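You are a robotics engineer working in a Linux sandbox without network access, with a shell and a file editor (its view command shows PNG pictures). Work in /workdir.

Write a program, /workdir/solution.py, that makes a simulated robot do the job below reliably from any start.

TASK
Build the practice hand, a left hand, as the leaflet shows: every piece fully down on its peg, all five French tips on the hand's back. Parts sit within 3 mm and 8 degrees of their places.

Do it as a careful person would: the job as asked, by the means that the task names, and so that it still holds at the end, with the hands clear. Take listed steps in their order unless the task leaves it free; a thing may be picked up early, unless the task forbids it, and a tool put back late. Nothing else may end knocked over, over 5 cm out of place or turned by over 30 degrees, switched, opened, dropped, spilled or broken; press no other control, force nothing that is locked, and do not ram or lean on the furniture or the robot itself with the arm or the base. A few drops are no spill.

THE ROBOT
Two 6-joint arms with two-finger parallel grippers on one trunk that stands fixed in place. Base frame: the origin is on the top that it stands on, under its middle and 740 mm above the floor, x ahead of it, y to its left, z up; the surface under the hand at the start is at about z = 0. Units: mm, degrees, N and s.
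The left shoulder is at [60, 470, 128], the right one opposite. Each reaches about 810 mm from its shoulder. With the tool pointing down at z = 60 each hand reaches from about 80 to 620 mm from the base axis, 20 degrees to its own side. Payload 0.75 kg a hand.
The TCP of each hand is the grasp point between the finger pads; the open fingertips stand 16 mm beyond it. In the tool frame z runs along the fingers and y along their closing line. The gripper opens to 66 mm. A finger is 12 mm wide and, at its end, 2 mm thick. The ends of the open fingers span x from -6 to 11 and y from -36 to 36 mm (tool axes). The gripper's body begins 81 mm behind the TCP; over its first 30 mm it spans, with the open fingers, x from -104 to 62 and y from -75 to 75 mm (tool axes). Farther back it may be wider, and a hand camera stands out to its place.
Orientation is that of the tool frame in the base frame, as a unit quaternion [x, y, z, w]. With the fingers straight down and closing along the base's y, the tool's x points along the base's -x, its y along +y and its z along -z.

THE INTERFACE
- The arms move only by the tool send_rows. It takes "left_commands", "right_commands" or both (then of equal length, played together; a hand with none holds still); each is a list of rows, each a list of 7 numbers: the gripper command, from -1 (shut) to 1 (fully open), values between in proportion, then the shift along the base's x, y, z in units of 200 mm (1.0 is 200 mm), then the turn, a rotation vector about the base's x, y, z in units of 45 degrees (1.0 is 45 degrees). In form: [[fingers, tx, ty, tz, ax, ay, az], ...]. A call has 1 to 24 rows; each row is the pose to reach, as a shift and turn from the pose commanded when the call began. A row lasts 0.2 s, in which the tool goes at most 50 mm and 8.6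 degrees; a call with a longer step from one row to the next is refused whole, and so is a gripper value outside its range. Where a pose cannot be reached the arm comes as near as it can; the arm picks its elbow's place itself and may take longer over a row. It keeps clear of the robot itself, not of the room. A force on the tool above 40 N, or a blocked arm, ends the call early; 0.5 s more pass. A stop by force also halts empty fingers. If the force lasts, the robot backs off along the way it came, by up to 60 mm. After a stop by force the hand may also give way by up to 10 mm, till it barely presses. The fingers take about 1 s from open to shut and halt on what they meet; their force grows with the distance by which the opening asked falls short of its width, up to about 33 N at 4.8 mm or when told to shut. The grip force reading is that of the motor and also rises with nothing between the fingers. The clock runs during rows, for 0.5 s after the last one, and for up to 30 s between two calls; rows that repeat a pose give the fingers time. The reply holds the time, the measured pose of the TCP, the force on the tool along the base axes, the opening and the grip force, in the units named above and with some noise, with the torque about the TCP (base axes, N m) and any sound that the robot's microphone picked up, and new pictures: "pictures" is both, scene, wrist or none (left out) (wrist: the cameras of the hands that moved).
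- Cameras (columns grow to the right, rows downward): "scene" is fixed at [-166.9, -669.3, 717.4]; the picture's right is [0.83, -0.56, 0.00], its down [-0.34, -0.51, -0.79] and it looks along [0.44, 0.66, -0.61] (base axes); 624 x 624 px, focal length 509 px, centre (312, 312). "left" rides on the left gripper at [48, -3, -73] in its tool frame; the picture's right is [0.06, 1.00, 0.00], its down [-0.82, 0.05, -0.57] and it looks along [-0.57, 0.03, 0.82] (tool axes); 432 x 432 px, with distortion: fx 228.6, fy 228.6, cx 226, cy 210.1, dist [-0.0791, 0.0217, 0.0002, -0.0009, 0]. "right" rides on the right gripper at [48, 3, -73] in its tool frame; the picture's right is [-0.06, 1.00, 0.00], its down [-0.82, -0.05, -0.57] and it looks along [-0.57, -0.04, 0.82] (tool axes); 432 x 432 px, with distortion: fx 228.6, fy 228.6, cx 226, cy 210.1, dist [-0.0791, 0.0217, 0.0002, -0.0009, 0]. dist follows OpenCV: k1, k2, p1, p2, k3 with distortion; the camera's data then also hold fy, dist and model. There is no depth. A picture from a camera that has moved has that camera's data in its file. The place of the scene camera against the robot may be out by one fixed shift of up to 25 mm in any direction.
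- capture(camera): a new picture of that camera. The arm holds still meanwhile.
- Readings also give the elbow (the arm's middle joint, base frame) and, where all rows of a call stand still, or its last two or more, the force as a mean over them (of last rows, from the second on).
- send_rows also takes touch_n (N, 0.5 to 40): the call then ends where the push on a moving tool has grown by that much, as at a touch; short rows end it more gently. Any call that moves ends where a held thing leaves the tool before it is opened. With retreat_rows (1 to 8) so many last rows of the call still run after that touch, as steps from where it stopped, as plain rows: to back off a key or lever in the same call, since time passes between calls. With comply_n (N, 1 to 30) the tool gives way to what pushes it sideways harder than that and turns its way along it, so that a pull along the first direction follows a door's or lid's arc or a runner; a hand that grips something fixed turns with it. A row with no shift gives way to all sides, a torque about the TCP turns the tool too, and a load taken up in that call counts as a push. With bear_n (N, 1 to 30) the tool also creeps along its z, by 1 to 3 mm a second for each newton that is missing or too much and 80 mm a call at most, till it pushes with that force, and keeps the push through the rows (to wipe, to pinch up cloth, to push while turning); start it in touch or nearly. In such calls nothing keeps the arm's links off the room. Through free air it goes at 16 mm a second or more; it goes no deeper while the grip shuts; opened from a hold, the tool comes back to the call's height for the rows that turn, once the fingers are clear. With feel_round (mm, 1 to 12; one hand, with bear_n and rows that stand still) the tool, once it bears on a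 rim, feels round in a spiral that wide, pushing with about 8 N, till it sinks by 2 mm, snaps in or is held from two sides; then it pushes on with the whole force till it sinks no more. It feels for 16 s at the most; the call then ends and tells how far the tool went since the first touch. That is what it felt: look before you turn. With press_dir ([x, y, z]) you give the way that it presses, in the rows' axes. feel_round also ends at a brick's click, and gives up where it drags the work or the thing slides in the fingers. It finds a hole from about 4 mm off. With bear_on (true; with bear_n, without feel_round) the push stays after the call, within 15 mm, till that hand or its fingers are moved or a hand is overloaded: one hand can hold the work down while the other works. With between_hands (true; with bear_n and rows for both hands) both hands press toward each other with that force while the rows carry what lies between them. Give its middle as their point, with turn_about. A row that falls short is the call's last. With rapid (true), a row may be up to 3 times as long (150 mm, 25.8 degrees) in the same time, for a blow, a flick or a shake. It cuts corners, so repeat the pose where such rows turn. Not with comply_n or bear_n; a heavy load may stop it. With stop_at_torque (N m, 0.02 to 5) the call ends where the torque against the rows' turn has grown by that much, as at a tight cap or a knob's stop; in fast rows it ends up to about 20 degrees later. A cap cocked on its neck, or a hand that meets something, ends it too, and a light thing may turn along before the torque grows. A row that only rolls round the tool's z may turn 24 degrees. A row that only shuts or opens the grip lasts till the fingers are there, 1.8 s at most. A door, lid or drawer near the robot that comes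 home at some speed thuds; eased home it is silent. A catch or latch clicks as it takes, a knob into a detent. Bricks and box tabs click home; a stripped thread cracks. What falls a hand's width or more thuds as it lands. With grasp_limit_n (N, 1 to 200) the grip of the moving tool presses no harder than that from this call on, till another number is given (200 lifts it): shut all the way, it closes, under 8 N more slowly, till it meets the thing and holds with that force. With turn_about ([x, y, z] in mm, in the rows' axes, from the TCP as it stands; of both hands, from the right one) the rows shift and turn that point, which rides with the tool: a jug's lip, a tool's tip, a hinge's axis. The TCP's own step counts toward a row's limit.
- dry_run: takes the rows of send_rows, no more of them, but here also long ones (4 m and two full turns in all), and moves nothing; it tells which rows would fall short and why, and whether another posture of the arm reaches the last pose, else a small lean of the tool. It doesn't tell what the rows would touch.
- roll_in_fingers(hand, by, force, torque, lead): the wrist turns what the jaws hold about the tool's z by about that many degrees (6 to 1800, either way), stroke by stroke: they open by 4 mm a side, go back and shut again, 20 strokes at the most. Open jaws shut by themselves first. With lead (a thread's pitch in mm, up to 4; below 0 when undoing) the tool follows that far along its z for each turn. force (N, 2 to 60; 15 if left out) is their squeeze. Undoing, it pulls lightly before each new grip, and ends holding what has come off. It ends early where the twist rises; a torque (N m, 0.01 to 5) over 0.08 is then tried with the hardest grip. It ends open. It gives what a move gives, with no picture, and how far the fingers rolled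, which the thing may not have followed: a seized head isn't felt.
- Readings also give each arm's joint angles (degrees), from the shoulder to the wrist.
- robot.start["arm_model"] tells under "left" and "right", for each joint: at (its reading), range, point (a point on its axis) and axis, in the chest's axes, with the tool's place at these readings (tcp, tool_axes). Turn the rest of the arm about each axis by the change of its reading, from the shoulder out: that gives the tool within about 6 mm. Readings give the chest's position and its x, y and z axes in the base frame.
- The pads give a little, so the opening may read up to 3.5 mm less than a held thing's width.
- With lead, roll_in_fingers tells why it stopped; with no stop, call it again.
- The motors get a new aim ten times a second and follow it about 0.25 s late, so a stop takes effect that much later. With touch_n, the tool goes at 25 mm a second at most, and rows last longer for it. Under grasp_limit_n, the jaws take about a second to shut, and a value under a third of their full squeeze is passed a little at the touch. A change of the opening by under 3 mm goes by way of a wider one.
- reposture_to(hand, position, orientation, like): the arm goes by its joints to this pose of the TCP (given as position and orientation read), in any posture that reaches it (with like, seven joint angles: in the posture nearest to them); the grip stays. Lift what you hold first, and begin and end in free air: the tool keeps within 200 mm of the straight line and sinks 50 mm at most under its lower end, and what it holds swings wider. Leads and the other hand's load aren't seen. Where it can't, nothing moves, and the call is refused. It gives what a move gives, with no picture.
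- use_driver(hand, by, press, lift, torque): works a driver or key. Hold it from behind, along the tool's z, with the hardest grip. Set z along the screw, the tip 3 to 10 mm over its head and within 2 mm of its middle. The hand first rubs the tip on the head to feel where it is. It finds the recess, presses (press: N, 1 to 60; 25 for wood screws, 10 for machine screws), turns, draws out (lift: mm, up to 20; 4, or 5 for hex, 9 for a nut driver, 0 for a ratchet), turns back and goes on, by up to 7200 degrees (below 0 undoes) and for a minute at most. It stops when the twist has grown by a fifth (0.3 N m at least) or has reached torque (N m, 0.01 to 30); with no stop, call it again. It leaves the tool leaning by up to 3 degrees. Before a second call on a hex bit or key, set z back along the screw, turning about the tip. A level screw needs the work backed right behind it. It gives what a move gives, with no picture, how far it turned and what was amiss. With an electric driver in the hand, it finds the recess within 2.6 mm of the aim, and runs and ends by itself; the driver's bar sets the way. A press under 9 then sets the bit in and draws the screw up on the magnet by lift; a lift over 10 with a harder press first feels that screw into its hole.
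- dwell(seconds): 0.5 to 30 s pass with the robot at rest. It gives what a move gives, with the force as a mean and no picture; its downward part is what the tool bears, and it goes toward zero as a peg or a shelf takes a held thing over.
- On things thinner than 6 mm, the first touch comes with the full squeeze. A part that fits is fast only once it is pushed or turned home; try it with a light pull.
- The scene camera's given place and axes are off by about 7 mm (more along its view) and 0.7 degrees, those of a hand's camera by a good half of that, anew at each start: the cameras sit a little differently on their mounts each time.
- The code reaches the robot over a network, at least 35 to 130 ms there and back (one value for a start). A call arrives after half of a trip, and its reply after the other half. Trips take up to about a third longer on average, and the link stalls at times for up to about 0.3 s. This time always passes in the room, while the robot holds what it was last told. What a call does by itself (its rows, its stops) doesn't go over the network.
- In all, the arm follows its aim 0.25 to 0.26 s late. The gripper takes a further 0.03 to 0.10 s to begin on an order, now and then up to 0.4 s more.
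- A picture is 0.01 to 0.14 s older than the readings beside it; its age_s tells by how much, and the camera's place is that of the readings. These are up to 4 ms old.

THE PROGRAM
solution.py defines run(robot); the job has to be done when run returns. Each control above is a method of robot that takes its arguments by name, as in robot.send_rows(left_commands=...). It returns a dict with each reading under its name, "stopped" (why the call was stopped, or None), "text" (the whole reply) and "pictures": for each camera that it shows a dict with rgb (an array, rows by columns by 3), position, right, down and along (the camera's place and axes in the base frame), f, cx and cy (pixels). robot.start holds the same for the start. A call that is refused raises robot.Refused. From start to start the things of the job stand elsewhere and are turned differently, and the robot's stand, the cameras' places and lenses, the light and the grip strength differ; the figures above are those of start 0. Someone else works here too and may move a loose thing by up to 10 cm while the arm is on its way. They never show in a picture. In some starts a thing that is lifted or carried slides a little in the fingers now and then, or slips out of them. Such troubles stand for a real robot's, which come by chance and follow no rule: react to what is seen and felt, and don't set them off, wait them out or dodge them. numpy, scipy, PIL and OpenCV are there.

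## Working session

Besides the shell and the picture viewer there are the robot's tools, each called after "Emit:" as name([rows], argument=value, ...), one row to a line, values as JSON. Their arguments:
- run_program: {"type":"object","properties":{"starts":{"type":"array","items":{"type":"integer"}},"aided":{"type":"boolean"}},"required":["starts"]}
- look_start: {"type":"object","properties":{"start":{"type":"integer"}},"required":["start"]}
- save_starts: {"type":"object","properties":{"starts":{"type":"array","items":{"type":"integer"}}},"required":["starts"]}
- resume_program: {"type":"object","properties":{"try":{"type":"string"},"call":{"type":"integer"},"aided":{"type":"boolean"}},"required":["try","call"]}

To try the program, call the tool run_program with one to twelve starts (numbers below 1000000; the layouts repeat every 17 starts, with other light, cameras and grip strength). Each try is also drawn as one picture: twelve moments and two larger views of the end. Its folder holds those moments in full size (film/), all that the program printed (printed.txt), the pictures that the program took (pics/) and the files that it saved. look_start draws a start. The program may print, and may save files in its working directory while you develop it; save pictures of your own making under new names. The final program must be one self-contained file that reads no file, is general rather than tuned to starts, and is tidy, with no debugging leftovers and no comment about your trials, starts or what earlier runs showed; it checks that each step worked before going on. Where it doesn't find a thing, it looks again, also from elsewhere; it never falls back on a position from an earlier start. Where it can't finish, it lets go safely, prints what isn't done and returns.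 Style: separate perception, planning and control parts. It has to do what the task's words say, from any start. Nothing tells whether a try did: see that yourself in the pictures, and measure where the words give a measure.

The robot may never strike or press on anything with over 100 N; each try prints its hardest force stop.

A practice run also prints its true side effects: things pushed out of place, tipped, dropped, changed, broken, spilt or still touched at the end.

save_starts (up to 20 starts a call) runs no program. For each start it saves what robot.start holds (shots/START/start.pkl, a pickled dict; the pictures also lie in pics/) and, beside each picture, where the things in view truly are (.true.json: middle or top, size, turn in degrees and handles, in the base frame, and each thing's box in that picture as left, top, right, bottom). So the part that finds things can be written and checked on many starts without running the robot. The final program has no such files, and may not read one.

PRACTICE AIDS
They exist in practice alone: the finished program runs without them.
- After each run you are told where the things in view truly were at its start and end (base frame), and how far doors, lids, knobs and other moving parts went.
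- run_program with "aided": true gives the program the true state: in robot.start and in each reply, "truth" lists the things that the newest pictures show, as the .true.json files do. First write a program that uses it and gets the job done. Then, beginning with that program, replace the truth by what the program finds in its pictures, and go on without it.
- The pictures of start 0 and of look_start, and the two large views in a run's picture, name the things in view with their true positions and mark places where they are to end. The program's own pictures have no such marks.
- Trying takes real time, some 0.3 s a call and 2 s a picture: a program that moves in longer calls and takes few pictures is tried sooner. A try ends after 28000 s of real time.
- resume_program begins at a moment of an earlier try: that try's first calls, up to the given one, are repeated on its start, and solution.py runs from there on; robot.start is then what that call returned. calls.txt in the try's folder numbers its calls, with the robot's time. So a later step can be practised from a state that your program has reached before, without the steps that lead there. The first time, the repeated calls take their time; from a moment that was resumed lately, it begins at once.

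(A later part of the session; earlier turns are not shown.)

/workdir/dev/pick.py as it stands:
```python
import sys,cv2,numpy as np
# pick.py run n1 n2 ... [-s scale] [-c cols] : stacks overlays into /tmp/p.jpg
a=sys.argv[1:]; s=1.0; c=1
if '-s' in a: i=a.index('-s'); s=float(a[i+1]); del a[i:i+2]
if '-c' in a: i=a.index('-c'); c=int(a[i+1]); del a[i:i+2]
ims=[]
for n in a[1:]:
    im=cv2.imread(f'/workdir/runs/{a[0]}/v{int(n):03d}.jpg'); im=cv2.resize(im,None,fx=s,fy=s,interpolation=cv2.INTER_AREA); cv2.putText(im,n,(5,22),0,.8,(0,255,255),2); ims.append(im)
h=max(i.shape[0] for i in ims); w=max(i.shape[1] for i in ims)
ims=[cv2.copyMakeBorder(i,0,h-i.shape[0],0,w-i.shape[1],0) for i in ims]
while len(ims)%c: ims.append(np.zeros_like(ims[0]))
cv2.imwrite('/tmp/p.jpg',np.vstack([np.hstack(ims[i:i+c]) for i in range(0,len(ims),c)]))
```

```bash
cd /workdir; cat src/i_grasps.py
```

```text
# ================================================================================ planning: grasps

BACK = 38.0
GRIP_HEIGHT = {"wrist piece": 24, "cuff": 6, "palm": 48, "thumb joint": 14, "long joint": 18, "short joint": 11.5,
               "fingertip": 11, "thumb tip": 12.5}
BIG_SPINS = {"wrist piece": (0, 90, 180), "cuff": (0, 20, 160, 180), "palm": (0, 180)}


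class Grasp:
    """A pose of the tool in a piece's frame, with the jaws' edges centred on the piece at some place of it."""

    def __init__(self, kind, place, spin, tilt, cost, span=45):
        pose = place @ facing(spin, tilt) @ shift(*-PAD) @ shift(z=2.5 * (abs(tilt) > 70 * DEG))
        faces = []
        for side in (-1, 1):
            eyes = carry(pose, [PAD + (x, side * span, z) for x in (-4, 0, 4) for z in (0, -2.5)])
            way = -side * pose[None, :3, 1]
            faces.append(side * (span - min(solid.entry(eye, way)[0] for eye in eyes for solid in SHAPES[kind])))
        self.pose, self.width, self.cost = pose @ shift(y=np.mean(faces)), faces[1] - faces[0], cost
        self.upends = self.pose[2, 2] < -0.4
        cloud = np.pad(np.vstack([CLOUDS[kind], CORNERS[kind]]), ((0, 0), (0, 1)))
        widths = {min(OPEN, round(self.width + extra)) for extra in (22, 14, 8) if self.width < OPEN - 7}
        clear = BODY_SHELL.distance(self.pose, cloud) > 4.5
        self.openings = [width for width in sorted(widths, reverse=True)
                         if clear and jaw_shell(width).distance(self.pose, cloud) > 1.5]
        self.load = Shell([(HULLS[kind], inverse(self.pose))])

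    def slipped(self, held):
        """The same grasp, with the piece as it now sits in the jaws."""
        grasp = copy.copy(self)
        grasp.pose, grasp.load = inverse(held.local), Shell([(HULLS[held.kind], held.local)])
        return grasp


class Push:
    """A pose of the shut jaws behind a piece, in its frame. It is planned for as a grasp is."""
    openings, width, load = [0], 0, None

    def __init__(self, pose, cost):
        self.pose, self.cost = pose, cost


def pushes_for(kind, pose, frame):
    """Pushes along the x axis of a frame that lies just over the floor, under the piece's middle."""
    cloud, pushes = carry(inverse(frame) @ pose, CLOUDS[kind]), []
    for share, yaw, tilt in itertools.product((0, -0.3, 0.3), np.arange(0, 360, 45) * DEG, (-25 * DEG, 0, 25 * DEG)):
        y = share * np.ptp(cloud[:, 1])
        tool = shift(cloud[abs(cloud[:, 1] - y) < 15, 0].min() - 18, y) @ facing(yaw, tilt) @ shift(*-PAD)
        if min(shell.distance(tool, np.pad(cloud, ((0, 0), (0, 1)))) for shell in (jaw_shell(0), BODY_SHELL)) > 3:
            pushes.append(Push(inverse(pose) @ frame @ tool, 3 * abs(share) + abs(tilt)))
    return pushes


def tilt_cost(tilt):
    return 0.4 * ((tilt - 12 * DEG) / (30 * DEG)) ** 2


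@functools.lru_cache(None)
def standing_grasps(kind):
    spins = BIG_SPINS.get(kind, (0, 15, 30, 60, 90, 120, 150, 165, 180))
    return [Grasp(kind, shift(z=GRIP_HEIGHT[kind]), spin * DEG, tilt, tilt_cost(tilt) + 1.2 * abs(np.sin(spin * DEG)))
            for spin in {way * spin % 360 for spin in spins for way in (-1, 1)}
            for tilt in np.array([-35, -20, -5, 8, 20, 32, 45]) * DEG]


def lying_grasps(kind, pose):
    """Grasps with level jaws: from the piece's top end, to stand it up, and from above, to carry it elsewhere.

    The palm is wider than the jaws open. Any peg serves to tip it upright, but only the thumb's is near enough to
    its weight to carry it flat.
    """
    costs = {36: 0.3, 44: 0, 52: 0.1, 60: 0.4, 75: 0.3, 90: 0, 105: 0.3, 120: 0.6, 135: 1}
    places = [(shift(z=GRIP_HEIGHT[kind]), 45, costs)]
    if kind == "palm":
        places = [(seat @ shift(z=z), 9, {tilt: costs[tilt] + more for tilt in (36, 44, 52, 60)})
                  for seat, z, more in zip((*KNUCKLES, THUMB_ROOT), (5, 5, 5, 5, 6.2), (1, 0.4, 0.2, 0.6, 0))]
        places.append((THUMB_ROOT @ shift(z=9.5), 9, {80: 0.2, 90: 0, 100: 0.2}))
    grasps = []
    for place, span, tilts in places:
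        up = (pose @ place)[2, :3]
        spin, rise = np.arctan2(-up[1], -up[0]), np.arcsin(up[2])
        for tilt, cost in tilts.items():
            grasps += [Grasp(kind, place, spin, tilt * DEG - rise, cost, span),
                       Grasp(kind, place, spin + np.pi, rise - tilt * DEG, cost, span)]
    return grasps


def grasps_for(kind, pose):
    return [grasp for grasp in (standing_grasps(kind) if stands(pose) else lying_grasps(kind, pose)) if grasp.openings]


def alike(poses, pose):
    """Which of the poses are much the same as another."""
    relative = inverse(pose) @ poses
    near = np.linalg.norm(relative[:, :3, 3], axis=1) < 20
    return near & (np.trace(relative, axis1=1, axis2=2) > 2 + 2 * np.cos(20 * DEG))


class Station:
    """A pose at which a piece is taken up or put down, with the way straight up from it."""

    def __init__(self, pose, rise=25.0, seat=False):
        self.pose, self.seat, self.known = pose, seat, {}
        self.way = [pose @ shift(z=rise) if seat else shift(z=rise) @ pose]

    def tool_poses(self, grip):
        """Where the tool is when drawn back from a grasp here, in that grasp, and on the way up."""
        return [self.pose @ grip @ shift(z=-BACK)] + [pose @ grip for pose in (self.pose, *self.way)]

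    def strains(self, space, grasps):
        """How hard the arm finds each grasp here, and harder where it has failed before; inf where it cannot reach."""
        if (space, *grasps) not in self.known:
            poses = np.array([grasp.pose for grasp in grasps])
            joints = space.tool.rough_readings(np.array(self.tool_poses(poses)))
            good = in_range(joints).all(0) & (abs(np.diff(joints, axis=0)).max((0, 2)) < 45 * DEG)
            unsteady = (5 if self.seat else 2) * np.maximum(0, 55 * DEG - joints[1, :, 4])
            failed = sum(1.5 * alike(self.pose @ poses, pose) for pose in space.setbacks)
            self.known[(space, *grasps)] = np.where(good, strain(joints).max(0) + unsteady + failed, np.inf)
        return self.known[(space, *grasps)]

    def opening(self, space, grasp):
        """The widest opening of the jaws that leaves room here, and how much; or None."""
        if (space.hand, grasp) not in self.known:
            self.known[space.hand, grasp] = None
            back, at, *way = map(space.tool.readings_for, self.tool_poses(grasp.pose))
            rooms = {opening: min(space.room(joints, opening) for joints in (at, (at + back) / 2, back))
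                     for opening in grasp.openings}
            opening = max(rooms, key=lambda width: min(rooms[width], (width - grasp.width) / 2))
            lifts = [(joints, grasp.load) for joints in way] + [((at + way[0]) / 2, None)]
            if rooms[opening] > 1.5 and all(space.room(joints, grasp.width, load) > 1 for joints, load in lifts):
                self.known[space.hand, grasp] = opening, min(rooms[opening], (opening - grasp.width) / 2)
        return self.known[space.hand, grasp]


class Tipping(Station):
    """A station at which the lying palm is first tipped upright on its wrist end, so that the floor bears it."""

    def __init__(self, pose, board):
        super().__init__(pose)
        rim = carry(pose, oval(22, 17, 0))
        hinge, swing = shift(*rim[rim[:, 2].argmin()]), unit(np.cross(pose[:3, 2], (0, 0, 1))) * lean_of(pose)
        self.way = []
        for share in np.arange(1, 7) / 6:
            tipped = hinge @ nudge(np.r_[0, 0, 0, share * swing]) @ inverse(hinge) @ pose
            points = carry(tipped, HULLS["palm"].points)
            self.way.append(shift(z=1.5 + (floor_under(board, points, 4) - points[:, 2]).max()) @ tipped)
        self.way.append(shift(z=20) @ self.way[-1])


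class Transfer:
    """One arm takes a piece from one station to another."""

    def __init__(self, hand, grasp, start, end, openings, cost):
        self.hand, self.grasp, self.start, self.end, self.openings, self.cost = hand, grasp, start, end, openings, cost

    def undone(self):
        return Transfer(self.hand, self.grasp, self.end, self.start, self.openings[::-1], self.cost)


class Planner:
    """Finds the next transfer that brings a loose piece nearer to a seat, or out of the way."""

    def __init__(self, world, piece, coming=()):
        """Coming: seats that count as filled."""
        self.world, self.piece, self.kind, self.start = world, piece, piece.kind, Station(piece.pose)
        self.spaces = {hand: Space(world, hand, [piece], True, coming) for hand in HANDS}
        self.upright, self.raising = grasps_for(piece.kind, np.eye(4)), self.for_standing_up(self.start)
        grasps = grasps_for(piece.kind, piece.pose)
        self.upending = [grasp for grasp in grasps if grasp.upends and not stands(piece.pose)]
        self.carrying = [grasp for grasp in grasps if self.raising is self.start or not grasp.upends]

    def transfer(self, start, ends, grasps):
        """The best transfer from a station to one of some others, or None."""
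        options = []
        for hand in HANDS if grasps else ():
            first = start.strains(self.spaces[hand], grasps) + [grasp.cost for grasp in grasps]
            for end in ends if np.isfinite(first).any() else ():
                costs = first + end.strains(self.spaces[hand], grasps)
                options += [(costs[n], hand, grasps[n], end) for n in np.flatnonzero(np.isfinite(costs))]
        best = None
        for cost, hand, grasp, end in sorted(options, key=lambda option: option[0]):
            if best and cost > best.cost:
                break
            taking = start.opening(self.spaces[hand], grasp)
            leaving = taking and end.opening(self.spaces[hand], grasp)
            if leaving:
                cost += sum(0.3 * max(0, 6 - room) for _, room in (taking, leaving))
                if not best or cost < best.cost:
                    best = Transfer(hand, grasp, start, end, (taking[0], leaving[0]), cost)
        return best

    def spots(self):
        """Free, flat places: between the arms and in front of each."""
        space, radius = self.spaces["right"], np.abs(CLOUDS[self.kind][:, :2]).max()
        foot = np.abs(CLOUDS[self.kind][CLOUDS[self.kind][:, 2] < 2, :2]).max()
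        grid = box(np.arange(-250, 140, 10), np.arange(-320, 321, 10), (0,))
        edge = abs((abs(grid[:, :2]) - np.array(BOARD_SIZE) / 2).max(1))
        studs = cdist(grid[:, :2], np.array(STUDS)[:, :2]).min(1)
        grid = carry(space.board, grid[(edge > foot + 12) & (studs > foot + 14)])
        balls = thinned(space.balls[(space.balls[:, 2] < 120) & (space.balls[:, 2] + space.balls[:, 3] > 14)], 8)
        room = (cdist(grid[:, :2], balls[:, :2]) - balls[:, 3]).min(1) - radius
        grid[:, 2] = space.floor(grid)
        for ideal in ((210, 0), (260, 190), (260, -190), (170, 80), (170, -80)):
            score = np.linalg.norm(grid[:, :2] - ideal, axis=1) - 2.5 * np.minimum(room, 55) + 1000 * (room < 16)
            yield grid[score.argmin()]

    def stopovers(self, pose):
        """For each free spot, the stations that are this pose turned about the vertical."""
        cloud = CLOUDS[self.kind] @ pose[:3, :3].T
        centred = make_pose(pose[:3, :3], -np.r_[cloud[:, :2].mean(0), cloud[:, 2].min()])
        return [[Station(shift(*spot) @ turn(2, yaw) @ centred) for yaw in np.arange(0, 360, 20) * DEG]
                for spot in self.spots()]

    def rough(self, start, ends, grasps):
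        """The cost of the best transfer if nothing were in the way."""
        costs = [grasp.cost for grasp in grasps]
        return min((start.strains(space, grasps) + [end.strains(space, grasps) for end in ends] + costs).min()
                   for space in self.spaces.values())

    def for_standing_up(self, station):
        """The same station, as the start of a transfer that leaves the piece upright."""
        tipped = self.kind == "palm" and not stands(station.pose)
        return Tipping(station.pose, self.world.board.pose) if tipped else station

    def by_way_of(self, start, grasps, spots, onward_grasps, ends):
        """The cost and the first of the best two transfers that lead to one of the ends."""
        best = (np.inf, None)
        for stations in spots if grasps and onward_grasps else ():
            onward = [self.for_standing_up(station) for station in stations]
            bounds = [self.rough(start, [station], grasps) + self.rough(restart, ends, onward_grasps)
                      for station, restart in zip(stations, onward)]
            for n in np.argsort(bounds)[:6]:
                first = bounds[n] < best[0] - 0.3 and self.transfer(start, [stations[n]], grasps)
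                second = first and self.transfer(onward[n], ends, onward_grasps)
                if second and first.cost + second.cost < best[0]:
                    best = first.cost + second.cost, first
        return best

    def to_seat(self, seat):
        """Onto the seat; else to stand on a spot from which it can go there; else to lie where it can be stood up."""
        turns = (0, np.pi) if self.kind in EITHER_WAY else (0,)
        seats = [Station(seat.pose @ turn(2, angle), seat.rise, seat=True) for angle in turns]
        start, grasps, upright = self.start, self.carrying, self.stopovers(np.eye(4))
        if stands(start.pose):
            direct = self.transfer(start, seats, grasps)
            if direct and direct.cost < 3:
                return direct
            cost, first = self.by_way_of(start, grasps, upright, grasps, seats)
            if direct and direct.cost < cost + 1:
                return direct
            return first or self.transfer(start, sum(upright, []), grasps)
        first = self.by_way_of(self.raising, self.upending, upright, self.upright, seats)[1]
        if not (first and first.cost < 4):
            first = self.transfer(self.raising, sum(upright, []), self.upending)
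        if first and first.cost < 4:
            return first
        cost, carried = self.by_way_of(start, grasps, self.stopovers(start.pose), self.upending, sum(upright, [])[::2])
        return first if first and first.cost < cost + 1 else carried

    def can_take(self):
        """Whether there is an easy grasp."""
        ways = ((self.start, self.carrying), (self.raising, self.upending))
        return any(transfer and transfer.cost < 4
                   for start, grasps in ways for transfer in [self.transfer(start, [start], grasps)])

    def aside(self, coming):
        """To a spot that is free even when the coming seats are filled."""
        later, pose = Planner(self.world, self.piece, coming), self.start.pose

        def ends(attitude):
            return [end for end in sum(later.stopovers(attitude), []) if np.linalg.norm((end.pose - pose)[:2, 3]) > 60]
        return (self.transfer(self.start, ends(np.eye(4) if stands(pose) else pose), self.carrying)
                or self.transfer(self.raising, ends(np.eye(4)), self.upending))

    def shove(self):
        """A push along the floor, roughly toward a free spot and not against the board's edge; or None."""
        pose, middle, space = self.start.pose, self.piece.middle, self.spaces["right"]
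        x, y, _ = min((spot - middle for spot in self.spots()), key=np.linalg.norm)
        hull, cloud = Shell([(HULLS[self.kind], pose)]), carry(pose, CLOUDS[self.kind])
        for veer in DICE.normal(size=40) * np.linspace(30, 130, 40) * DEG:
            frame = shift(*middle[:2], BOARD_TOP + 5) @ turn(2, np.arctan2(y, x) + veer)
            step, slide = shift(*60 * frame[:3, 0]), shift(*42 * frame[:3, 0])
            before, after = (np.sum(floor_under(space.board, points) > points[:, 2] + 1)
                             for points in (cloud, carry(slide, cloud)))
            if after <= before and hull.distance(slide, space.balls) > min(3, hull.distance(np.eye(4), space.balls)):
                transfer = self.transfer(self.start, [Station(step @ pose)], pushes_for(self.kind, pose, frame))
                if transfer:
                    return transfer
        return None

    def refuge(self, hand, grasp):
        """A transfer that stands the piece, which this hand holds, on a free spot; or None."""
        space = self.spaces[hand]
        options = [(station.strains(space, [grasp])[0], station) for station in sum(self.stopovers(np.eye(4)), [])]
        for cost, station in sorted(options, key=lambda option: option[0]):
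            leaving = np.isfinite(cost) and station.opening(space, grasp)
            if leaving:
                return Transfer(hand, grasp, self.start, station, (leaving[0], leaving[0]), cost)
        return None
```

```bash
cd /workdir; python dev/pick.py 029_start120 53 54 55 56 57 -s 0.8 -c 3
```

```text
(no output)
```

View /tmp/p.jpg

```text
read_image /tmp/p.jpg failed: ret.returncode=1, ret.stderr=b'convert: the picture is 4665x1036 pixels; each side may be at most 4096\n'
```

```bash
cd /workdir; python dev/pick.py 029_start120 53 54 55 56 -s 0.5 -c 2; python -c "
import cv2;print(cv2.imread('/tmp/p.jpg').shape)"
```

```text
(648, 648, 3)
```

View /tmp/p.jpg

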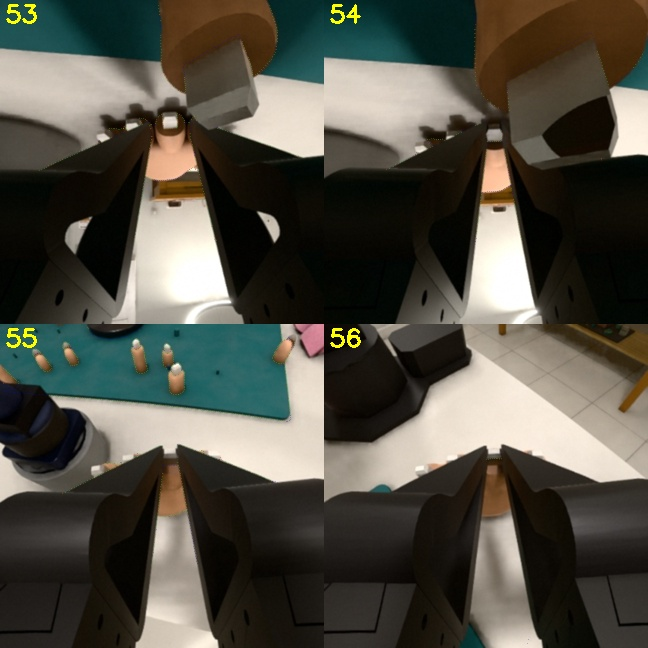

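```bash
cd /workdir; cat src/f_finding.py
```

```text
# ============================================================================= perception: finding


def floor_places(view, height, stride):
    """Every few pixels: where the ray meets a level plane, and what the colour is like."""
    picture, pose = view.picture, view.pose
    line = np.arange(-1.1, 1.1, stride * picture.pixel)
    xy = np.stack(np.meshgrid(line, line), -1)
    like, rays = likeness(picture.colours(xy)), np.dstack([xy, np.ones(xy.shape[:2])]) @ pose[:3, :3].T
    keep = picture.shows(xy) & (rays[..., 2] < -0.2)
    return pose[:3, 3] + rays[keep] * (height - pose[2, 3]) / rays[keep][:, 2:], like[keep]


def find_board(world, view):
    """Adds the board and the stand where the scene camera shows them."""
    places, like = floor_places(view, BOARD_TOP, 3)
    near = (abs(places[:, 0] - 300) < 450) & (abs(places[:, 1]) < 600)
    places, votes, half = places[near], (like[:, TEAL] - 0.7 * like[:, GREY])[near], np.array(BOARD_SIZE) / 2
    best = (-np.inf, None)
    for yaw in np.arange(-12, 13, 2) * DEG:
        local = carry(turn(2, -yaw), places)
        xs, ys = np.arange(120, 440, 4.0), np.arange(-180, 200, 4.0)
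        sums = (abs(local[:, 0] - xs[:, None]) < half[0]) * votes @ (abs(local[:, 1] - ys[:, None]) < half[1]).T
        i, j = np.unravel_index(sums.argmax(), sums.shape)
        best = max(best, (sums[i, j], turn(2, yaw) @ shift(xs[i], ys[j])), key=lambda entry: entry[0])
    world.board = world.add("board", None, best[1], spread(40, 0, 0, 3))
    world.stand = world.add("stand", world.board, shift(60, 0, BOARD_TOP) @ turn(2, -90 * DEG), spread(8, 0, 0, 4))
    world.fit([view], [world.board], MEDIUM)


class Sight:
    """A view whose place is settled, to be laid flat on the floor. What known things cover counts for nothing."""
    MASK, SPAN = 560, 1.2

    def __init__(self, world, view):
        self.picture, self.pose, self.board = view.picture, view.pose, world.board.pose
        self.open = np.ones((self.MASK, self.MASK), np.uint8)
        if world.leaflet is not None:
            self.cover(self.open, [LEAFLET], inverse(self.pose) @ world.leaflet, 7)
        self.cover(self.open, MAST, inverse(self.pose), 3)
        for key, (solids, pose) in world.arrange(view)[0].items():
            if isinstance(key, tuple):
                self.cover(self.open, solids, pose, 5)
        self.leave_out([thing for thing in world.things if thing.parent])

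    def leave_out(self, things):
        self.free = self.open.copy()
        for thing in things:
            if thing.kind != "board":
                self.cover(self.free, thing.solids, inverse(self.pose) @ thing.pose, 5)

    def cover(self, mask, solids, pose, border):
        for solid in solids:
            points = carry(pose, solid.points)
            front, behind = points[points[:, 2] > 10], points[points[:, 2] <= 10]
            if len(front):
                share = (front[:, None, 2:] - 10) / (front[:, None, 2:] - behind[:, 2:])
                points = np.vstack([front, (front[:, None] + share * (behind - front[:, None])).reshape(-1, 3)])
                ring = cv2.convexHull(np.int32(self.cells(points[:, :2] / points[:, 2:]).round()))
                cv2.fillConvexPoly(mask, ring, 0)
                cv2.polylines(mask, [ring], True, 0, border)

    def cells(self, xy):
        return np.float32((xy / self.SPAN + 1) * self.MASK / 2)

    def colours(self, points):
        """For a two-dimensional array of points: the colours, and whether they are seen."""
        seen = carry(inverse(self.pose), points)
        xy = seen[..., :2] / np.maximum(seen[..., 2:], 1)
        free = cv2.remap(self.free, self.cells(xy), None, cv2.INTER_NEAREST)
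        return self.picture.colours(xy), free & self.picture.shows(xy)

    def sample(self, points):
        """What the colours at these points are like; all zero where they are not seen."""
        colours, seen = self.colours(points)
        return likeness(colours) * seen[..., None]

    def worth(self, place):
        """How much it tells of what is at a place."""
        patch = place + box((-12, 0, 12), (-12, 0, 12), (4, 28))
        sharpness = 1 / np.linalg.norm(place - self.pose[:3, 3]) / self.picture.pixel
        return np.mean(self.sample(patch[None]).max(2) > 0) ** 4 * min(sharpness, 1.3) ** 2

    def support(self, kind, pose):
        """Of a piece supposed here: the share that has a piece's colours, and the share that is in view."""
        like = self.sample(carry(pose, CORES[kind])[None])[0]
        own, floor = like[:, [SKIN, GOLD, PINK]].sum(), like[:, [TEAL, GREY]].sum()
        return own / (own + floor + 1e-6), (own + floor) / len(like)

    def way(self, place):
        return unit(place - self.pose[:3, 3])


def find_leaflet(world, sights):
    """The pose of the leaflet's foot, behind the board, from the black shapes that are printed on it."""
    rings = [np.vstack([oval(a * size, b * size + more, 0, y, z, 2, 16)[:, [2, 0, 1]] for y, z, a, b in LEAFLET_BLOTS])
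             for size, more in ((0.8, 0), (1.15, 4))]
    poses = [world.board.pose @ shift(x, y) for x in range(163, 212, 8) for y in range(-140, 141, 4)]
    placed, scores = [np.array([carry(pose @ SHEET, ring) for pose in poses]) for ring in rings], np.zeros(len(poses))
    for sight in sights:
        (dark, seen), (light, also) = map(sight.colours, placed)
        scores += (np.log((light.mean(2) + 20) / (dark.mean(2) + 20)) * seen * also).sum(1)
    return poses[scores.argmax()]


def best_sights(sights, place, count=4):
    """The sights that tell most of a place, from different sides, each with its worth."""
    rest, chosen = [(sight, sight.worth(place)) for sight in sights], []

    def novelty(sight):
        return min([0.6] + [np.linalg.norm(sight.way(place) - other.way(place)) for other, _ in chosen])
    while rest and len(chosen) < count:
        rest.sort(key=lambda entry: entry[1] * novelty(entry[0]))
        chosen.append(rest.pop())
    return [(sight, worth) for sight, worth in chosen if worth > 0.25 * chosen[0][1]]


def level_grid(middle, half, step):
    """Points of a level square or rectangle; the first index runs along y."""
    xs, ys = (middle[n] + step * np.arange(-int(half[n] / step), int(half[n] / step) + 1) for n in (0, 1))
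    return np.stack([*np.meshgrid(xs, ys), np.full((len(ys), len(xs)), middle[2])], -1)


def patches(world, sights, stuffs, least_area, step=3.0):
    """Points of each patch of the table where most sights show these stuffs, the largest patch first."""
    grid = level_grid((270, 0, 0), (390, 560), step)
    grid[..., 2] = floor_under(sights[0].board, grid) + 6
    pro, contra = np.zeros((2, *grid.shape[:2]))
    for sight in sights:
        sharp = np.linalg.norm(grid - sight.pose[:3, 3], axis=2) * sight.picture.pixel < 2.4
        like = sight.sample(grid) * sharp[..., None]
        pro += like[..., stuffs].sum(2) > 0.6
        contra += like[..., TEAL] + like[..., GREY] > 0.8
    found = np.uint8((pro > 0) & (pro >= 1.5 * contra) & world.open_table(grid))
    count, labels = cv2.connectedComponents(cv2.morphologyEx(found, cv2.MORPH_CLOSE, np.ones((3, 3), np.uint8)))
    groups = [grid[(labels == n) & (found > 0)] for n in range(1, count)]
    return sorted((group for group in groups if len(group) * step ** 2 >= least_area), key=len, reverse=True)


@functools.lru_cache(None)
def resting(kind, roll):
    """A piece's pose on the floor with its middle over the origin: standing, or lying as the roll says."""
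    poses = [np.eye(4)] if roll is None else [turn(1, pitch * DEG) @ turn(2, roll * DEG) for pitch in range(80, 101)]
    heights = [carry(pose, MIDDLES[kind])[2] - carry(pose, CORNERS[kind])[:, 2].min() for pose in poses]
    pose = poses[np.argmin(heights)]
    return shift(*(0, 0, min(heights)) - carry(pose, MIDDLES[kind])) @ pose


class Guess:
    """A piece at a place on the floor. Roll and yaw are in degrees."""

    def __init__(self, kind, roll, yaw, place, score=0.0):
        self.kind, self.roll, self.yaw, self.place, self.score = kind, roll, yaw, place, score

    @property
    def pose(self):
        return shift(*self.place) @ turn(2, self.yaw * DEG) @ resting(self.kind, self.roll)

    def spun(self, angle):
        """The same, turned about the piece's own axis."""
        if self.roll is None:
            return Guess(self.kind, None, self.yaw + angle, self.place)
        return Guess(self.kind, self.roll + angle, self.yaw, self.place)


class Matcher:
    """Slides the shadows of pieces over sights laid flat, to find what explains their colours best."""

    def __init__(self, sights, place, half, step, big):
        """Pink counts for a small piece, as it may be a nail, and against a big one."""
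        self.grid, self.step, self.layers = level_grid(place, (half, half), step), step, []
        board = floor_under(sights[0][0].board, self.grid) > 0
        for sight, worth in sights:
            skin, plain, pink, gold, _, teal, _, _ = np.moveaxis(sight.sample(self.grid), -1, 0)
            floor = teal + plain * ~board
            gains = np.float32((skin + (-1 if big else 0.5) * pink + 0.3 * gold - floor, plain * board - teal,
                                pink + 0.6 * skin - floor, gold + 0.2 * skin - floor))
            self.layers.append((sight.pose[:3, 3], gains * np.float32(worth * abs(sight.way(place)[2]) * step ** 2)))

    def match(self, guess, reach):
        """The guess at its best place within reach."""
        margin, pose, corner = int(reach / self.step), guess.pose, self.grid[0, 0]
        solids = [(carry(pose, solid.points), carry(pose, solid.middle), solid.stuff) for solid in SHAPES[guess.kind]]
        scores = np.zeros((2 * margin + 1, 2 * margin + 1), np.float32)
        for eye, gains in self.layers:
            solids.sort(key=lambda solid: -(solid[1] - eye) @ (solid[1] - eye))
            cast = [eye + (points - eye) * (eye[2] - corner[2]) / (eye[2] - points[:, 2:]) for points, _, _ in solids]
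            shadows = [(points - corner)[:, :2] / self.step for points in cast]
            low = np.clip(np.vstack(shadows).min(0).astype(int) - 1, margin, len(self.grid) - margin - 2)
            high = np.clip(np.vstack(shadows).max(0).astype(int) + 2, low + 1, len(self.grid) - margin)
            drawn = np.zeros((high - low)[::-1] * 3, np.uint8)
            for shadow, (_, _, stuff) in zip(shadows, solids):
                cv2.fillConvexPoly(drawn, cv2.convexHull(np.int32((shadow - low) * 3 + 1.5)), stuff + 1)
            for stuff in {solid[2] for solid in solids}:
                share = cv2.resize(np.float32(drawn == stuff + 1), tuple(high - low), interpolation=cv2.INTER_AREA)
                window = gains[stuff, low[1] - margin:high[1] + margin, low[0] - margin:high[0] + margin]
                scores += cv2.matchTemplate(window, share, cv2.TM_CCORR)
        _, score, _, at = cv2.minMaxLoc(scores)
        place = guess.place + np.r_[np.subtract(at, margin), 0] * self.step
        return Guess(guess.kind, guess.roll, guess.yaw, place, score)


def best_of(guesses):
    return max(guesses, key=lambda guess: guess.score)


def rough_guesses(sights, place, big):
    """For each big or each small kind: the best guess that it stands, and the best that it lies either way round."""
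    reach, step = (72, 3) if big else (24, 1.5)
    matcher, found = Matcher(sights, place, reach + 50 * step, step, big), []
    for kind in (kind for kind in NEEDED if (kind in BIG) == big):
        yaws = range(0, 180 if kind in EITHER_WAY else 360, 20 if big else 45)
        found.append(best_of(matcher.match(Guess(kind, None, yaw, place), reach) for yaw in yaws))
        for roll in {"cuff": (), "palm": (90, 270)}.get(kind, (90,)):
            lying = best_of(matcher.match(Guess(kind, roll, yaw, place), reach) for yaw in range(0, 360, 20))
            found += [lying, matcher.match(Guess(kind, roll, lying.yaw + 180, place), reach)]
    return found


def refined(sights, guess):
    big = guess.kind in BIG
    step, circle = 1.2 if big else 0.7, 180 if guess.kind in EITHER_WAY else 360
    guess.place[2] = floor_under(sights[0][0].board, guess.place, 2)
    matcher = Matcher(sights, guess.place, 110 * step, step, big)
    guess = matcher.match(guess, 9)

    def best_turn(rolls, yaws):
        return best_of(matcher.match(Guess(guess.kind, roll, yaw, guess.place), 3) for roll in rolls for yaw in yaws)
    if not big and guess.roll is None:
        guess = best_turn([None], range(0, circle, 20))
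    guess = best_turn([guess.roll], range(guess.yaw - 12, guess.yaw + 13, 4))
    if not big and guess.roll is not None:
        guess = best_turn(range(0, circle, 30), [guess.yaw])
    return guess


def recognise(world, sights, place):
    """Guesses of what is at a place, the best first; sights come with their worth."""
    place = np.r_[place[:2], floor_under(sights[0][0].board, place)]
    guesses = [guess for big in (False, True) for guess in rough_guesses(sights, place, big)
               if world.open_table(guess.place)]
    guesses.sort(key=lambda guess: -guess.score)
    close = [guess for guess in guesses[:7] if guess.score > 0.72 * guesses[0].score]
    return sorted((refined(sights, guess) for guess in close), key=lambda guess: -guess.score)


def agreement(views, thing, stress=1):
    """How well a thing's outline lay on edges at the last fit; 0 if not in view. Pegs and nails may be stressed."""
    seen = [view.edges[thing] for view in views if thing in view.edges]
    if not seen:
        return 0.0
    return np.average(np.hstack([edges.hits() for edges in seen]),
                      weights=np.where(np.hstack([edges.stuffs for edges in seen]) == SKIN, 1, stress))


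def add_guess(world, guess):
    """Adds a piece that rests on the floor, or on the board's edge."""
    piece = world.add(guess.kind, None, guess.pose, np.zeros(6))
    edge = abs((abs(carry(inverse(world.board.pose), guess.place)[:2]) - np.array(BOARD_SIZE) / 2).max())
    askew = edge < HULLS[guess.kind].radius
    level = shift(*MIDDLES[guess.kind]) @ make_pose(guess.pose[:3, :3].T, 0)
    piece.loosen(spread(3, 2 if askew else 0.4, 5 if askew else 0.5, 12), level)
    if guess.roll is not None:
        piece.loosen(spread(0, 0, 2, 5 if guess.kind == "palm" else 20))
    return piece


def trial_fit(world, views, guess, stress=1):
    """How well a guess's outline can be fitted to the views. The belief stays as it was."""
    before = world.belief.copy()
    piece = add_guess(world, guess)
    world.fit(views, [piece], MEDIUM)
    world.remove(piece)
    world.belief.restore(before)
    log(f"    {guess.kind} {guess.roll} {guess.yaw} {guess.score:.0f} {agreement(views, piece, stress):.2f}", level=2)  #dbg
    return agreement(views, piece, stress)


def confirm(world, views, guesses):
    """Adds the guess whose colours and outline match best. A joint is nearly round, so its peg tells its turn."""
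    best = max(guesses, key=lambda guess: guess.score * trial_fit(world, views, guess))
    if best.kind.endswith("joint"):
        best = max(map(best.spun, range(0, 180, 20)), key=lambda guess: trial_fit(world, views, guess, 100))
    piece = add_guess(world, best)
    world.fit(views, [piece], MEDIUM)
    return piece


def refit_held(world, views, piece):
    """Fits a held piece anew, as it may have slid, swung or spun in the jaws. Tells how well it was seen."""
    belief, pad, anchor, tries = world.belief, shift(*PAD), piece.anchor, []
    piece.loosen(np.array([1.5, 0.2, 1.5, 1.5 * DEG, 4 * DEG, 1.5 * DEG]), inverse(piece.local) @ pad)
    before, down = belief.copy(), unit(-piece.parent.pose[2, :3] * (1, 0, 1))
    starts = [(anchor, 0)] + [(shift(*slide * down) @ anchor, 0.06) for slide in (4, 8)]
    for way in (-DEG, DEG):
        starts += [(pad @ turn(1, way * swing) @ inverse(pad) @ anchor, 0.06 + 0.001 * swing)
                   for swing in (10, 20, 32, 45, 60, 75)]
        starts += [(anchor @ turn(2, way * spin), 0.06 + 0.002 * spin) for spin in (15, 30)]
    for piece.anchor, doubt in starts:
        belief.restore(before)
        world.check(views, MEDIUM)
        tries.append((agreement(views, piece, 2) - doubt, agreement(views, piece), piece.anchor, belief.copy()))
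        if tries[0][0] > 0.55:
            break
    _, score, piece.anchor, after = max(tries, key=lambda entry: entry[0])
    belief.restore(after)
    log("      held", int(np.argmax([entry[0] for entry in tries])), *[f"{entry[0]:.2f}" for entry in tries], level=2)  #dbg
    if len(tries) > 1: world.fit(views, [piece], FINE[-1:])  #dbg
    return score


def sits_on(world, views, seat):
    """Adds and returns a piece on a seat, if the views show one there."""
    before = world.belief.copy()
    piece = world.add(seat.kind, seat.parent, seat.place, PLAYS.get(seat.kind, FINGER_PLAY))
    world.check(views, MEDIUM)
    log(f"    ON? {seat.name} {agreement(views, piece):.2f}")  #dbg
    if agreement(views, piece) > 0.45:
        return piece
    world.remove(piece)
    world.belief.restore(before)
    return None


def drop_missing(world, sights):
    """Forgets the loose pieces whose places the sights show to be empty."""
    for piece in world.loose():
        shares = [share for sight in sights for share, seen in [sight.support(piece.kind, piece.pose)]
                  if seen > 0.7 and sight.worth(piece.middle * (1, 1, 0)) > 0.3]
        if shares and max(shares) < 0.4:
            log(f"  gone: {piece.kind} {piece.middle.round()} {np.round(shares, 2)}")  #dbg
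            world.remove(piece)


def add_new(world, sights, views=None, around=None, reach=0.0):
    """Adds the pieces that the sights show and that are not yet known. Close views also judge their outlines."""
    added = []
    for sight in sights:
        sight.leave_out(world.things)
    for patch in patches(world, sights, [SKIN, GOLD], 60) * 2:
        left = patch[sum(sight.sample(patch[None])[0][:, [SKIN, GOLD]].sum(1) for sight in sights) > 0.6]
        if len(left) < max(6, 0.3 * len(patch)) or reach and np.linalg.norm((left.mean(0) - around)[:2]) > reach:
            continue
        chosen = best_sights(sights, left.mean(0))
        guesses = chosen and chosen[0][1] > 0.2 and len(world.things) < 30 and recognise(world, chosen, left.mean(0))
        if not guesses:
            continue
        supports = [sight.support(guesses[0].kind, guesses[0].pose) for sight, _ in chosen]
        if np.median([share * min(1, 2 * seen) for share, seen in supports]) > 0.45:
            added.append(confirm(world, views, guesses[:5]) if views else add_guess(world, guesses[0]))
            for sight in sights:
                sight.leave_out(world.things)
    return added


def cloth_balls(world, sights):
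    """Balls that cover any cloth on the table."""
    balls = [np.zeros((0, 4))]
    for patch in patches(world, sights, [PINK], 2500):
        points = thinned(patch, 14) * (1, 1, 0)
        inside = -Solid(np.vstack([points - (0, 0, 500), points + (0, 0, 500)])).distance(points)
        balls.append(np.c_[points, np.minimum(14 + inside, 75)])
    return np.vstack(balls)
```

```bash
cd /workdir; cat src/c_tracing.py src/e_world.py; cat dev/replay.py
```

```text
# ============================================================================ perception: pictures


def soft(value, level, width):
    return 1 / (1 + np.exp(np.clip((level - value) / width, -30, 30)))


def likeness(rgb):
    """For each colour, how much it looks like each stuff (last axis)."""
    r, g, b = rgb[..., 0], rgb[..., 1], rgb[..., 2]
    red, yellow, light = (r - g) / (r + g + 20), (g - b) / (g + b + 20), (r + g + b) / 3
    warm, teal = soft(red + yellow, 0.15, 0.02), soft(-red, 0.09, 0.02)
    gold = soft(yellow - 1.6 * red, 0.08, 0.025) * warm
    pink = soft(0.35 * red - yellow, 0.0, 0.012) * soft(red, 0.09, 0.015)
    plain, bright = (1 - warm) * (1 - teal) * (1 - pink), soft(light, 55, 6)
    return np.stack([warm * (1 - gold) * (1 - pink) * soft(r, 38, 4), plain * bright, pink, gold * soft(r, 38, 4),
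                     plain * soft(-light, -105, 10), teal, plain * bright, soft(-np.maximum(r, g), -48, 5)], -1)


def white_balance(images):
    """The gains that make the table and the walls grey."""
    colours = np.vstack([image[::3, ::3].reshape(-1, 3) for image in images]).astype(float)
    colours = colours[(colours.min(1) > 95) & (colours.max(1) < 245)]
    casts, cast = np.log(colours[:, [0, 2]] / colours[:, 1:2]), np.array([0.02, -0.05])
    for radius in (0.3, 0.15, 0.06, 0.04):
        near = casts[np.linalg.norm(casts - cast, axis=1) < radius]
        cast = np.median(near, 0) if len(near) else cast
    return np.exp(-np.float32([cast[0], 0, cast[1]]))


def edge_channels():
    """For an edge from one stuff to another: the mix of red, green and blue that falls there, and by how much."""
    table = np.zeros((8, 8, 4), np.float32)
    for stuffs, others, mix, step in (
            ((SKIN,), (WHITE, TEAL, GREY, DARK), (1, 0, -1), 45),
            ((GOLD,), (WHITE, TEAL, GREY, DARK), (0.5, 0.5, -1), 45),
            ((GOLD,), (SKIN,), (-0.5, 1.5, -1), 40),
            ((SKIN,), (PINK,), (-0.3, 1.3, -1), 18),
            ((PINK,), (WHITE, TEAL, GREY), (1, -1, 0), 30),
            ((WHITE,), (TEAL, DARK), (1, 0, 0), 60),
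            ((TEAL,), (DARK,), (-1, 0.5, 0.5), 22),
            ((GREY,), (TEAL, DARK), (1, 0, 0), 70)):
        for a, b in itertools.product(stuffs, others):
            table[a, b], table[b, a] = (*mix, step), (*np.negative(mix), step)
    table[JAW, [SKIN, WHITE, TEAL, GREY]] = (0, -0.5, -0.5, 40)
    return table


CHANNELS = edge_channels()


class Picture:
    """An image with its lens. Places in it are given as xy: x / z and y / z in the camera's axes."""

    def __init__(self, shot, balance):
        self.image, self.balance = cv2.GaussianBlur(np.ascontiguousarray(shot["rgb"]), (0, 0), 0.5), balance
        self.focal = np.array([shot["f"], shot.get("fy", shot["f"])])
        self.centre = np.array([shot["cx"], shot["cy"]])
        self.dist = np.array(shot.get("dist", np.zeros(5)), float)
        self.size, self.pixel = len(self.image), 1 / shot["f"]

    def pixels(self, xy):
        k1, k2, p1, p2, k3 = self.dist
        x, y = xy[..., 0], xy[..., 1]
        r2 = x * x + y * y
        gain = 1 + r2 * (k1 + r2 * (k2 + r2 * k3))
        bent = np.stack([x * gain + 2 * p1 * x * y + p2 * (r2 + 2 * x * x),
                         y * gain + p1 * (r2 + 2 * y * y) + 2 * p2 * x * y], -1)
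        return bent * self.focal + self.centre

    def shows(self, xy, margin=4):
        uv = self.pixels(xy)
        return (abs(xy).max(-1) < 1.2) & (uv.min(-1) > margin) & (uv.max(-1) < self.size - 1 - margin)

    def colours(self, xy):
        """The colours at a two-dimensional array of places."""
        uv = self.pixels(xy).astype(np.float32)
        raw = cv2.remap(self.image, uv[..., 0], uv[..., 1], cv2.INTER_LINEAR, borderMode=cv2.BORDER_REPLICATE)
        return raw * self.balance


def first_hits(placed, rays):
    """Depth and stuff of what each ray meets first, of solids with their poses in the camera's axes."""
    depth, stuff = np.full(len(rays), np.inf), np.full(len(rays), GREY)
    ways = rays / np.linalg.norm(rays, axis=1, keepdims=True)
    for solid, pose in placed:
        middle = pose[:3, :3] @ solid.middle + pose[:3, 3]
        room = middle @ middle - solid.radius ** 2
        near = np.flatnonzero(ways @ middle > np.sqrt(room)) if room > 0 else np.arange(len(rays))
        if len(near):
            entry = solid.entry(-pose[:3, :3].T @ pose[:3, 3], rays[near] @ pose[:3, :3])
            first = entry < depth[near]
            depth[near[first]], stuff[near[first]] = entry[first], solid.stuff
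    return depth, stuff


def outline(solid, pose, step):
    """Points along a solid's outline (camera's axes) with the outward normal in the picture."""
    seen = carry(pose, solid.points)
    if seen[:, 2].min() < 12:
        return np.zeros((0, 5))
    xy = seen[:, :2] / seen[:, 2:]
    if (xy.min(0) > 1.1).any() or (xy.max(0) < -1.1).any():
        return np.zeros((0, 5))
    ring = cv2.convexHull(np.float32(xy * 100), returnPoints=False)[:, 0]
    after = np.r_[ring[1:], ring[0]]
    sides = xy[after] - xy[ring]
    lengths = np.hypot(sides[:, 0], sides[:, 1]) + 1e-12
    ends = np.cumsum(lengths)
    count = int(min(max(ends[-1] / step, 10), 140))
    along = (np.arange(count) + 0.5) * ends[-1] / count
    k = np.searchsorted(ends, along)
    a, b, share = seen[ring[k]], seen[after[k]], 1 - (ends[k] - along) / lengths[k]
    share = share * a[:, 2] / (share * a[:, 2] + (1 - share) * b[:, 2])
    return np.column_stack([a + share[:, None] * (b - a), sides[k, 1] / lengths[k], -sides[k, 0] / lengths[k]])


def find_edges(picture, xy, normals, inner, outer, reach):
    """How many pixels along each normal the picture shows an edge between these stuffs, and how clearly."""
    steps = np.arange(-int(2 * reach) - 6, int(2 * reach) + 7) * 0.5
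    strips = picture.colours(xy[:, None] + normals[:, None] * (steps * picture.pixel)[:, None])
    channel = CHANNELS[inner, outer]
    level = np.einsum("nkc,nc->nk", strips, channel[:, :3]) / channel[:, 3:]
    fall = level[:, 4:-8] - level[:, 8:-4]
    shade = np.clip(np.maximum(strips[:, 2:-10], strips[:, 10:-2]).max(2) / 130, 0.35, 1)
    like = likeness(strips)
    own = np.take_along_axis(like, inner[:, None, None], 2)[..., 0]
    other = np.take_along_axis(like, outer[:, None, None], 2)[..., 0]
    against_anything = (np.isin(inner, (SKIN, GOLD, JAW)) & (outer != PINK))[:, None]
    other = np.where(against_anything, 1 - own, other + 0.5 * (1 - own) * (inner == WHITE)[:, None] * like[..., TEAL])
    fits = np.maximum(own[:, 1:-11], own[:, 3:-9]) * np.maximum(other[:, 9:-3], other[:, 11:-1])
    peak = np.zeros(fall.shape, bool)
    peak[:, 1:-1] = (fall[:, 1:-1] >= fall[:, :-2]) & (fall[:, 1:-1] > fall[:, 2:])
    quality, at = np.clip(fall / shade / 0.45, 0, 1) * fits * peak, steps[6:-6]
    best = np.clip(np.argmax(quality * np.exp(-0.7 * (at / reach) ** 2), 1), 1, len(at) - 2)
    rows = np.arange(len(xy))
    a, b, c = fall[rows, best - 1], fall[rows, best], fall[rows, best + 1]
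    return at[best] + 0.5 * np.clip(0.5 * (a - c) / np.minimum(a - 2 * b + c, -1e-6), -1, 1), quality[rows, best]


class Edges:
    """The visible outline of one thing in one picture, and where the picture has it."""

    def __init__(self, rows, offsets, quality, pixel):
        self.points, self.normals, self.stuffs = rows[:, :3], rows[:, 3:5], rows[:, 6]
        self.offsets, self.quality, self.pixel = offsets, quality, pixel

    def hits(self, slack=1.0):
        """For each point, how well it lies on an edge of the picture."""
        return np.minimum(self.quality / 0.4, 1) * np.exp(-0.5 * (self.offsets / slack) ** 2)

    def equations(self, slack):
        """Normal equations for the thing's twist in the camera's axes."""
        depth = self.points[:, 2:]
        across = np.c_[self.normals, -(self.normals * self.points[:, :2] / depth).sum(1)] / depth / self.pixel
        slopes = np.c_[across, np.cross(self.points, across)]
        weights = (self.quality > 0.2) * self.quality / (1 + (self.offsets / slack) ** 2) / (0.3 + slack) ** 2
        return slopes.T @ (slopes * weights[:, None]), slopes.T @ (self.offsets * weights)


def trace(picture, things, wanted, reach):
    """Edges for the wanted keys of things, a dict of (solids, pose in the camera's axes)."""
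    step = max(2.5, reach / 4) * picture.pixel
    rows = [np.c_[ring, np.tile((n, solid.stuff), (len(ring), 1))]
            for n, key in enumerate(wanted) for solid in things[key][0] if solid.traced
            for ring in [outline(solid, things[key][1], step)] if len(ring)]
    rows = np.vstack(rows + [np.zeros((0, 7))])
    rows = rows[picture.shows(rows[:, :2] / rows[:, 2:3])]
    xy, normals, count = rows[:, :2] / rows[:, 2:3], rows[:, 3:5], len(rows)
    aside = 1.5 * picture.pixel * normals
    depth, stuff = first_hits([(solid, pose) for solids, pose in things.values() for solid in solids],
                              np.c_[np.vstack([xy, xy - aside, xy + aside]), np.ones(3 * count)])
    inner, outer = rows[:, 6].astype(int), stuff[2 * count:]
    keep = (depth[:count] > rows[:, 2] - 1) & (depth[2 * count:] > rows[:, 2] - 6)
    keep &= (stuff[count:2 * count] == inner) & (CHANNELS[inner, outer, 3] > 0)
    if not keep.any():
        return {}
    rows = rows[keep]
    offsets, quality = find_edges(picture, xy[keep], normals[keep], inner[keep], outer[keep], reach)
    return {key: Edges(rows[own], offsets[own], quality[own], picture.pixel)
            for n, key in enumerate(wanted) for own in [rows[:, 5] == n] if own.sum() >= 6}


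def shot_pose(shot):
    axes = Rotation.from_matrix(np.c_[shot["right"], shot["down"], shot["along"]])
    return make_pose(axes.as_matrix(), shot["position"])


def read_pose(reply, hand):
    return make_pose(Rotation.from_quat(reply[hand + "_orientation"]).as_matrix(), reply[hand + "_position"])


def read_joints(reply, hand):
    return np.delete(reply[hand + "_joint angles"], 2) * DEG


COARSE = ((40, 16), (30, 10), (20, 6), (12, 3), (7, 1.5), (4, 0.8), (3, 0.5))
MEDIUM = ((12, 5), (8, 2.5), (5, 1.2), (3, 0.6), (2, 0.5))
FINE = ((5, 2), (3, 1), (2, 0.5), (2, 0.5))
FINGER_PLAY = spread(0.3, 0.25, 0.7, 2.5)
PLAYS = {"wrist piece": spread(0.3, 0.15, 0.25, 1.3), "palm": spread(0.3, 0.15, 0.25, 1.3),
         "cuff": spread(1.5, 0.4, 1, 3)}


class World:
    """What is believed of the robot and of the things, and how pictures correct it."""

    def __init__(self, start):
        self.belief = Belief()
        self.tools = {hand: Tool(self.belief, hand, read_joints(start, hand), start[hand + "_gripper_width"])
                      for hand in HANDS}
        shots = start["pictures"]
        self.cameras = {"scene": Frame(self.belief, None, shot_pose(shots["scene"]), spread(17, 20, 0.7, 0.7))}
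        for hand in HANDS:
            mount = inverse(read_pose(start, hand)) @ shot_pose(shots[hand])
            self.cameras[hand] = Frame(self.belief, self.tools[hand], mount, spread(4, 5, 0.35, 0.35))
        self.balance = {name: white_balance([shot["rgb"]]) for name, shot in shots.items()}
        self.things, self.views, self.old_stances = [], [], []
        self.setbacks = {hand: [] for hand in HANDS}
        self.board = self.stand = self.leaflet = None
        self.clutter = np.zeros((0, 4))

    def add(self, kind, parent, pose, deviations):
        self.things.append(Thing(self.belief, kind, parent, pose, deviations))
        return self.things[-1]

    def remove(self, thing):
        self.things.remove(thing)
        self.belief.release(thing.slot)

    def loose(self):
        return [thing for thing in self.things if thing.kind in NEEDED and not thing.parent]

    def rattle(self, share):
        """Allows for the stand sliding, and the pieces on it moving by a share of their play."""
        self.stand.loosen(share * spread(0.3, 0, 0, 0.5))
        for thing in self.things:
            if thing.kind in NEEDED and isinstance(thing.parent, Thing):
                thing.rattle(PLAYS.get(thing.kind, FINGER_PLAY), share)

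    def open_table(self, points):
        """Whether points lie on the table, and not under the leaflet, on an arm's foot or on a cloth."""
        x, y, _ = np.moveaxis(carry(inverse(self.leaflet), points), -1, 0)
        free = (abs(x + 183) < 340) & (abs(points[..., 1]) < 530) & ~((x > 0) & (abs(y) < 220))
        for a, b, _, radius in [(*SHOULDER[hand], 105) for hand in HANDS] + list(self.clutter):
            free &= np.hypot(points[..., 0] - a, points[..., 1] - b) > radius
        return free

    def note(self, hand, joints, opening):
        """Takes in an arm's newest readings."""
        tool = self.tools[hand]
        self.old_stances.append(tool.moved(joints, opening))
        used = [stance for view in self.views for stance in view.stances.values()]
        for stance in [stance for stance in self.old_stances if stance not in used]:
            self.old_stances.remove(stance)
            self.belief.release(stance.slot)

    def view(self, name, shot):
        """Keeps a new picture until forget_views."""
        stances = {hand: tool.stance for hand, tool in self.tools.items()}
        self.views.append(View(Picture(shot, self.balance[name]), self.cameras[name], stances))
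        return self.views[-1]

    def forget_views(self):
        self.views = []

    def arrange(self, view):
        """Things and jaws in a view: solids and pose in the camera's axes, and that pose's twist for each unknown."""
        camera, camera_slopes = view.camera.locate(view.stances)
        back = inverse(camera)
        located = {thing: (thing.solids, *thing.locate(view.stances)) for thing in self.things}
        for hand, tool in self.tools.items():
            pose, slopes = tool.locate(view.stances)
            for side, solids in JAWS.items():
                located[hand, side] = solids, pose @ shift(y=side * view.stances[hand].opening / 2), slopes
        into_camera = adjoint(back)
        return ({key: (solids, back @ pose) for key, (solids, pose, _) in located.items()},
                {key: into_camera @ (slopes - camera_slopes) for key, (_, _, slopes) in located.items()})

    def check(self, views, stages):
        """Fits all things and jaws to the views."""
        self.fit(views, [*self.things, *itertools.product(HANDS, JAWS)], stages)

    def fit(self, views, wanted, stages):
        """Corrects the belief till the outlines of the wanted things lie on the edges in the views."""
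        def measure(stage):
            reach, slack = stage
            count = len(self.belief.mean)
            left, right, pull = [np.zeros((1, count))], [np.zeros((1, count))], np.zeros(count)
            for view in views:
                scene, slopes = self.arrange(view)
                view.edges = trace(view.picture, scene, wanted, reach)
                for key, edges in view.edges.items():
                    middle = edges.points.mean(0)
                    size = max(np.linalg.norm(edges.points - middle, axis=1).mean(), 5)
                    weight, push = blurred(*edges.equations(slack), shift(*middle), size, slack)
                    trust = soft(edges.hits(2 * slack).mean(), 0.3, 0.06)
                    left.append(slopes[key])
                    right.append(trust * weight @ slopes[key])
                    pull += trust * push @ slopes[key]
            return np.vstack(left).T @ np.vstack(right), pull
        self.belief.settle(measure, stages)


import sys,glob,json,os,re; sys.path.insert(0,'/workdir/dev')
from dbg import *
lib.log=lambda *a,**k: None
lib.keep=lambda v: None
def shots_after(run,n,count):
    fs=sorted((int(os.path.basename(f).split('_')[0]),f) for f in glob.glob(run+'/pics/*.json'))
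    out=[]
    for k,f in [e for e in fs if e[0]>n][:count]:
        s=json.load(open(f)); s['rgb']=cv2.imread(f[:-4]+'png')[...,::-1].copy(); out.append((f[:-5].split('_')[-1],s))
    return out
def mount(run,hand):
    j=json.load(open(f'{run}/pics/000_{hand}.json')); return j
def show_world(world,hand,shot,opening=OPEN):
    tool=shot_pose(shot)@inverse(world.cameras[hand].anchor)
    world.note(hand,joints_for(hand,tool),opening); return world.view(hand,shot)
def advances(run):
    L=open(run+'/full.txt').read().split('\n'); idx=[i for i,l in enumerate(L) if ' STATE ' in l]+[len(L)]
    for a,b in zip(idx,idx[1:]): yield int(L[a].split()[2]),[l for l in L[a+1:b] if ' INCH ' not in l]
def load(run,n):
    spy,job=pickle.load(open(f'{run}/adv{n}.pkl','rb')); return spy.n,job
import functools
@functools.lru_cache(None)
def metas(run): return sorted((int(os.path.basename(f).split('_')[0]),f[:-5].split('_')[-1],json.load(open(f))['position']) for f in glob.glob(run+'/pics/*.json'))
def last_picture(run,job,c):
    w=job.world; hits=[]
    for h in HANDS:
        p=(tool_pose(h,w.tools[h].stance.joints)@w.cameras[h].anchor)[:3,3]
        hits+=[k for k,hh,q in metas(run) if hh==h and np.linalg.norm(p-q)<2.6 and c<k<1.15*c+25]
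    return max(hits) if hits else None
def resurvey(run):
    """world with the survey's views, things removed"""
    c,job=load(run,1); w=job.world; found=[(p.kind,p.middle,stands(p.pose)) for p in w.loose()]
    for p in w.loose(): w.remove(p)
    fs=[e for e in sorted((int(os.path.basename(f).split('_')[0]),f) for f in glob.glob(run+'/pics/*.json') if 'true' not in f) if e[0]>0]
    k0=[k for k,f in fs if 'scene' in f][0]; last=last_picture(run,job,c-8) or c
    for k,f in fs:
        if k0<=k<=last:
            s=json.load(open(f)); s['rgb']=cv2.imread(f[:-4]+'png')[...,::-1].copy(); name=f[:-5].split('_')[-1]
            if name=='scene': w.view(name,s)
            else: show_world(w,name,s)
    return job,w,found
```

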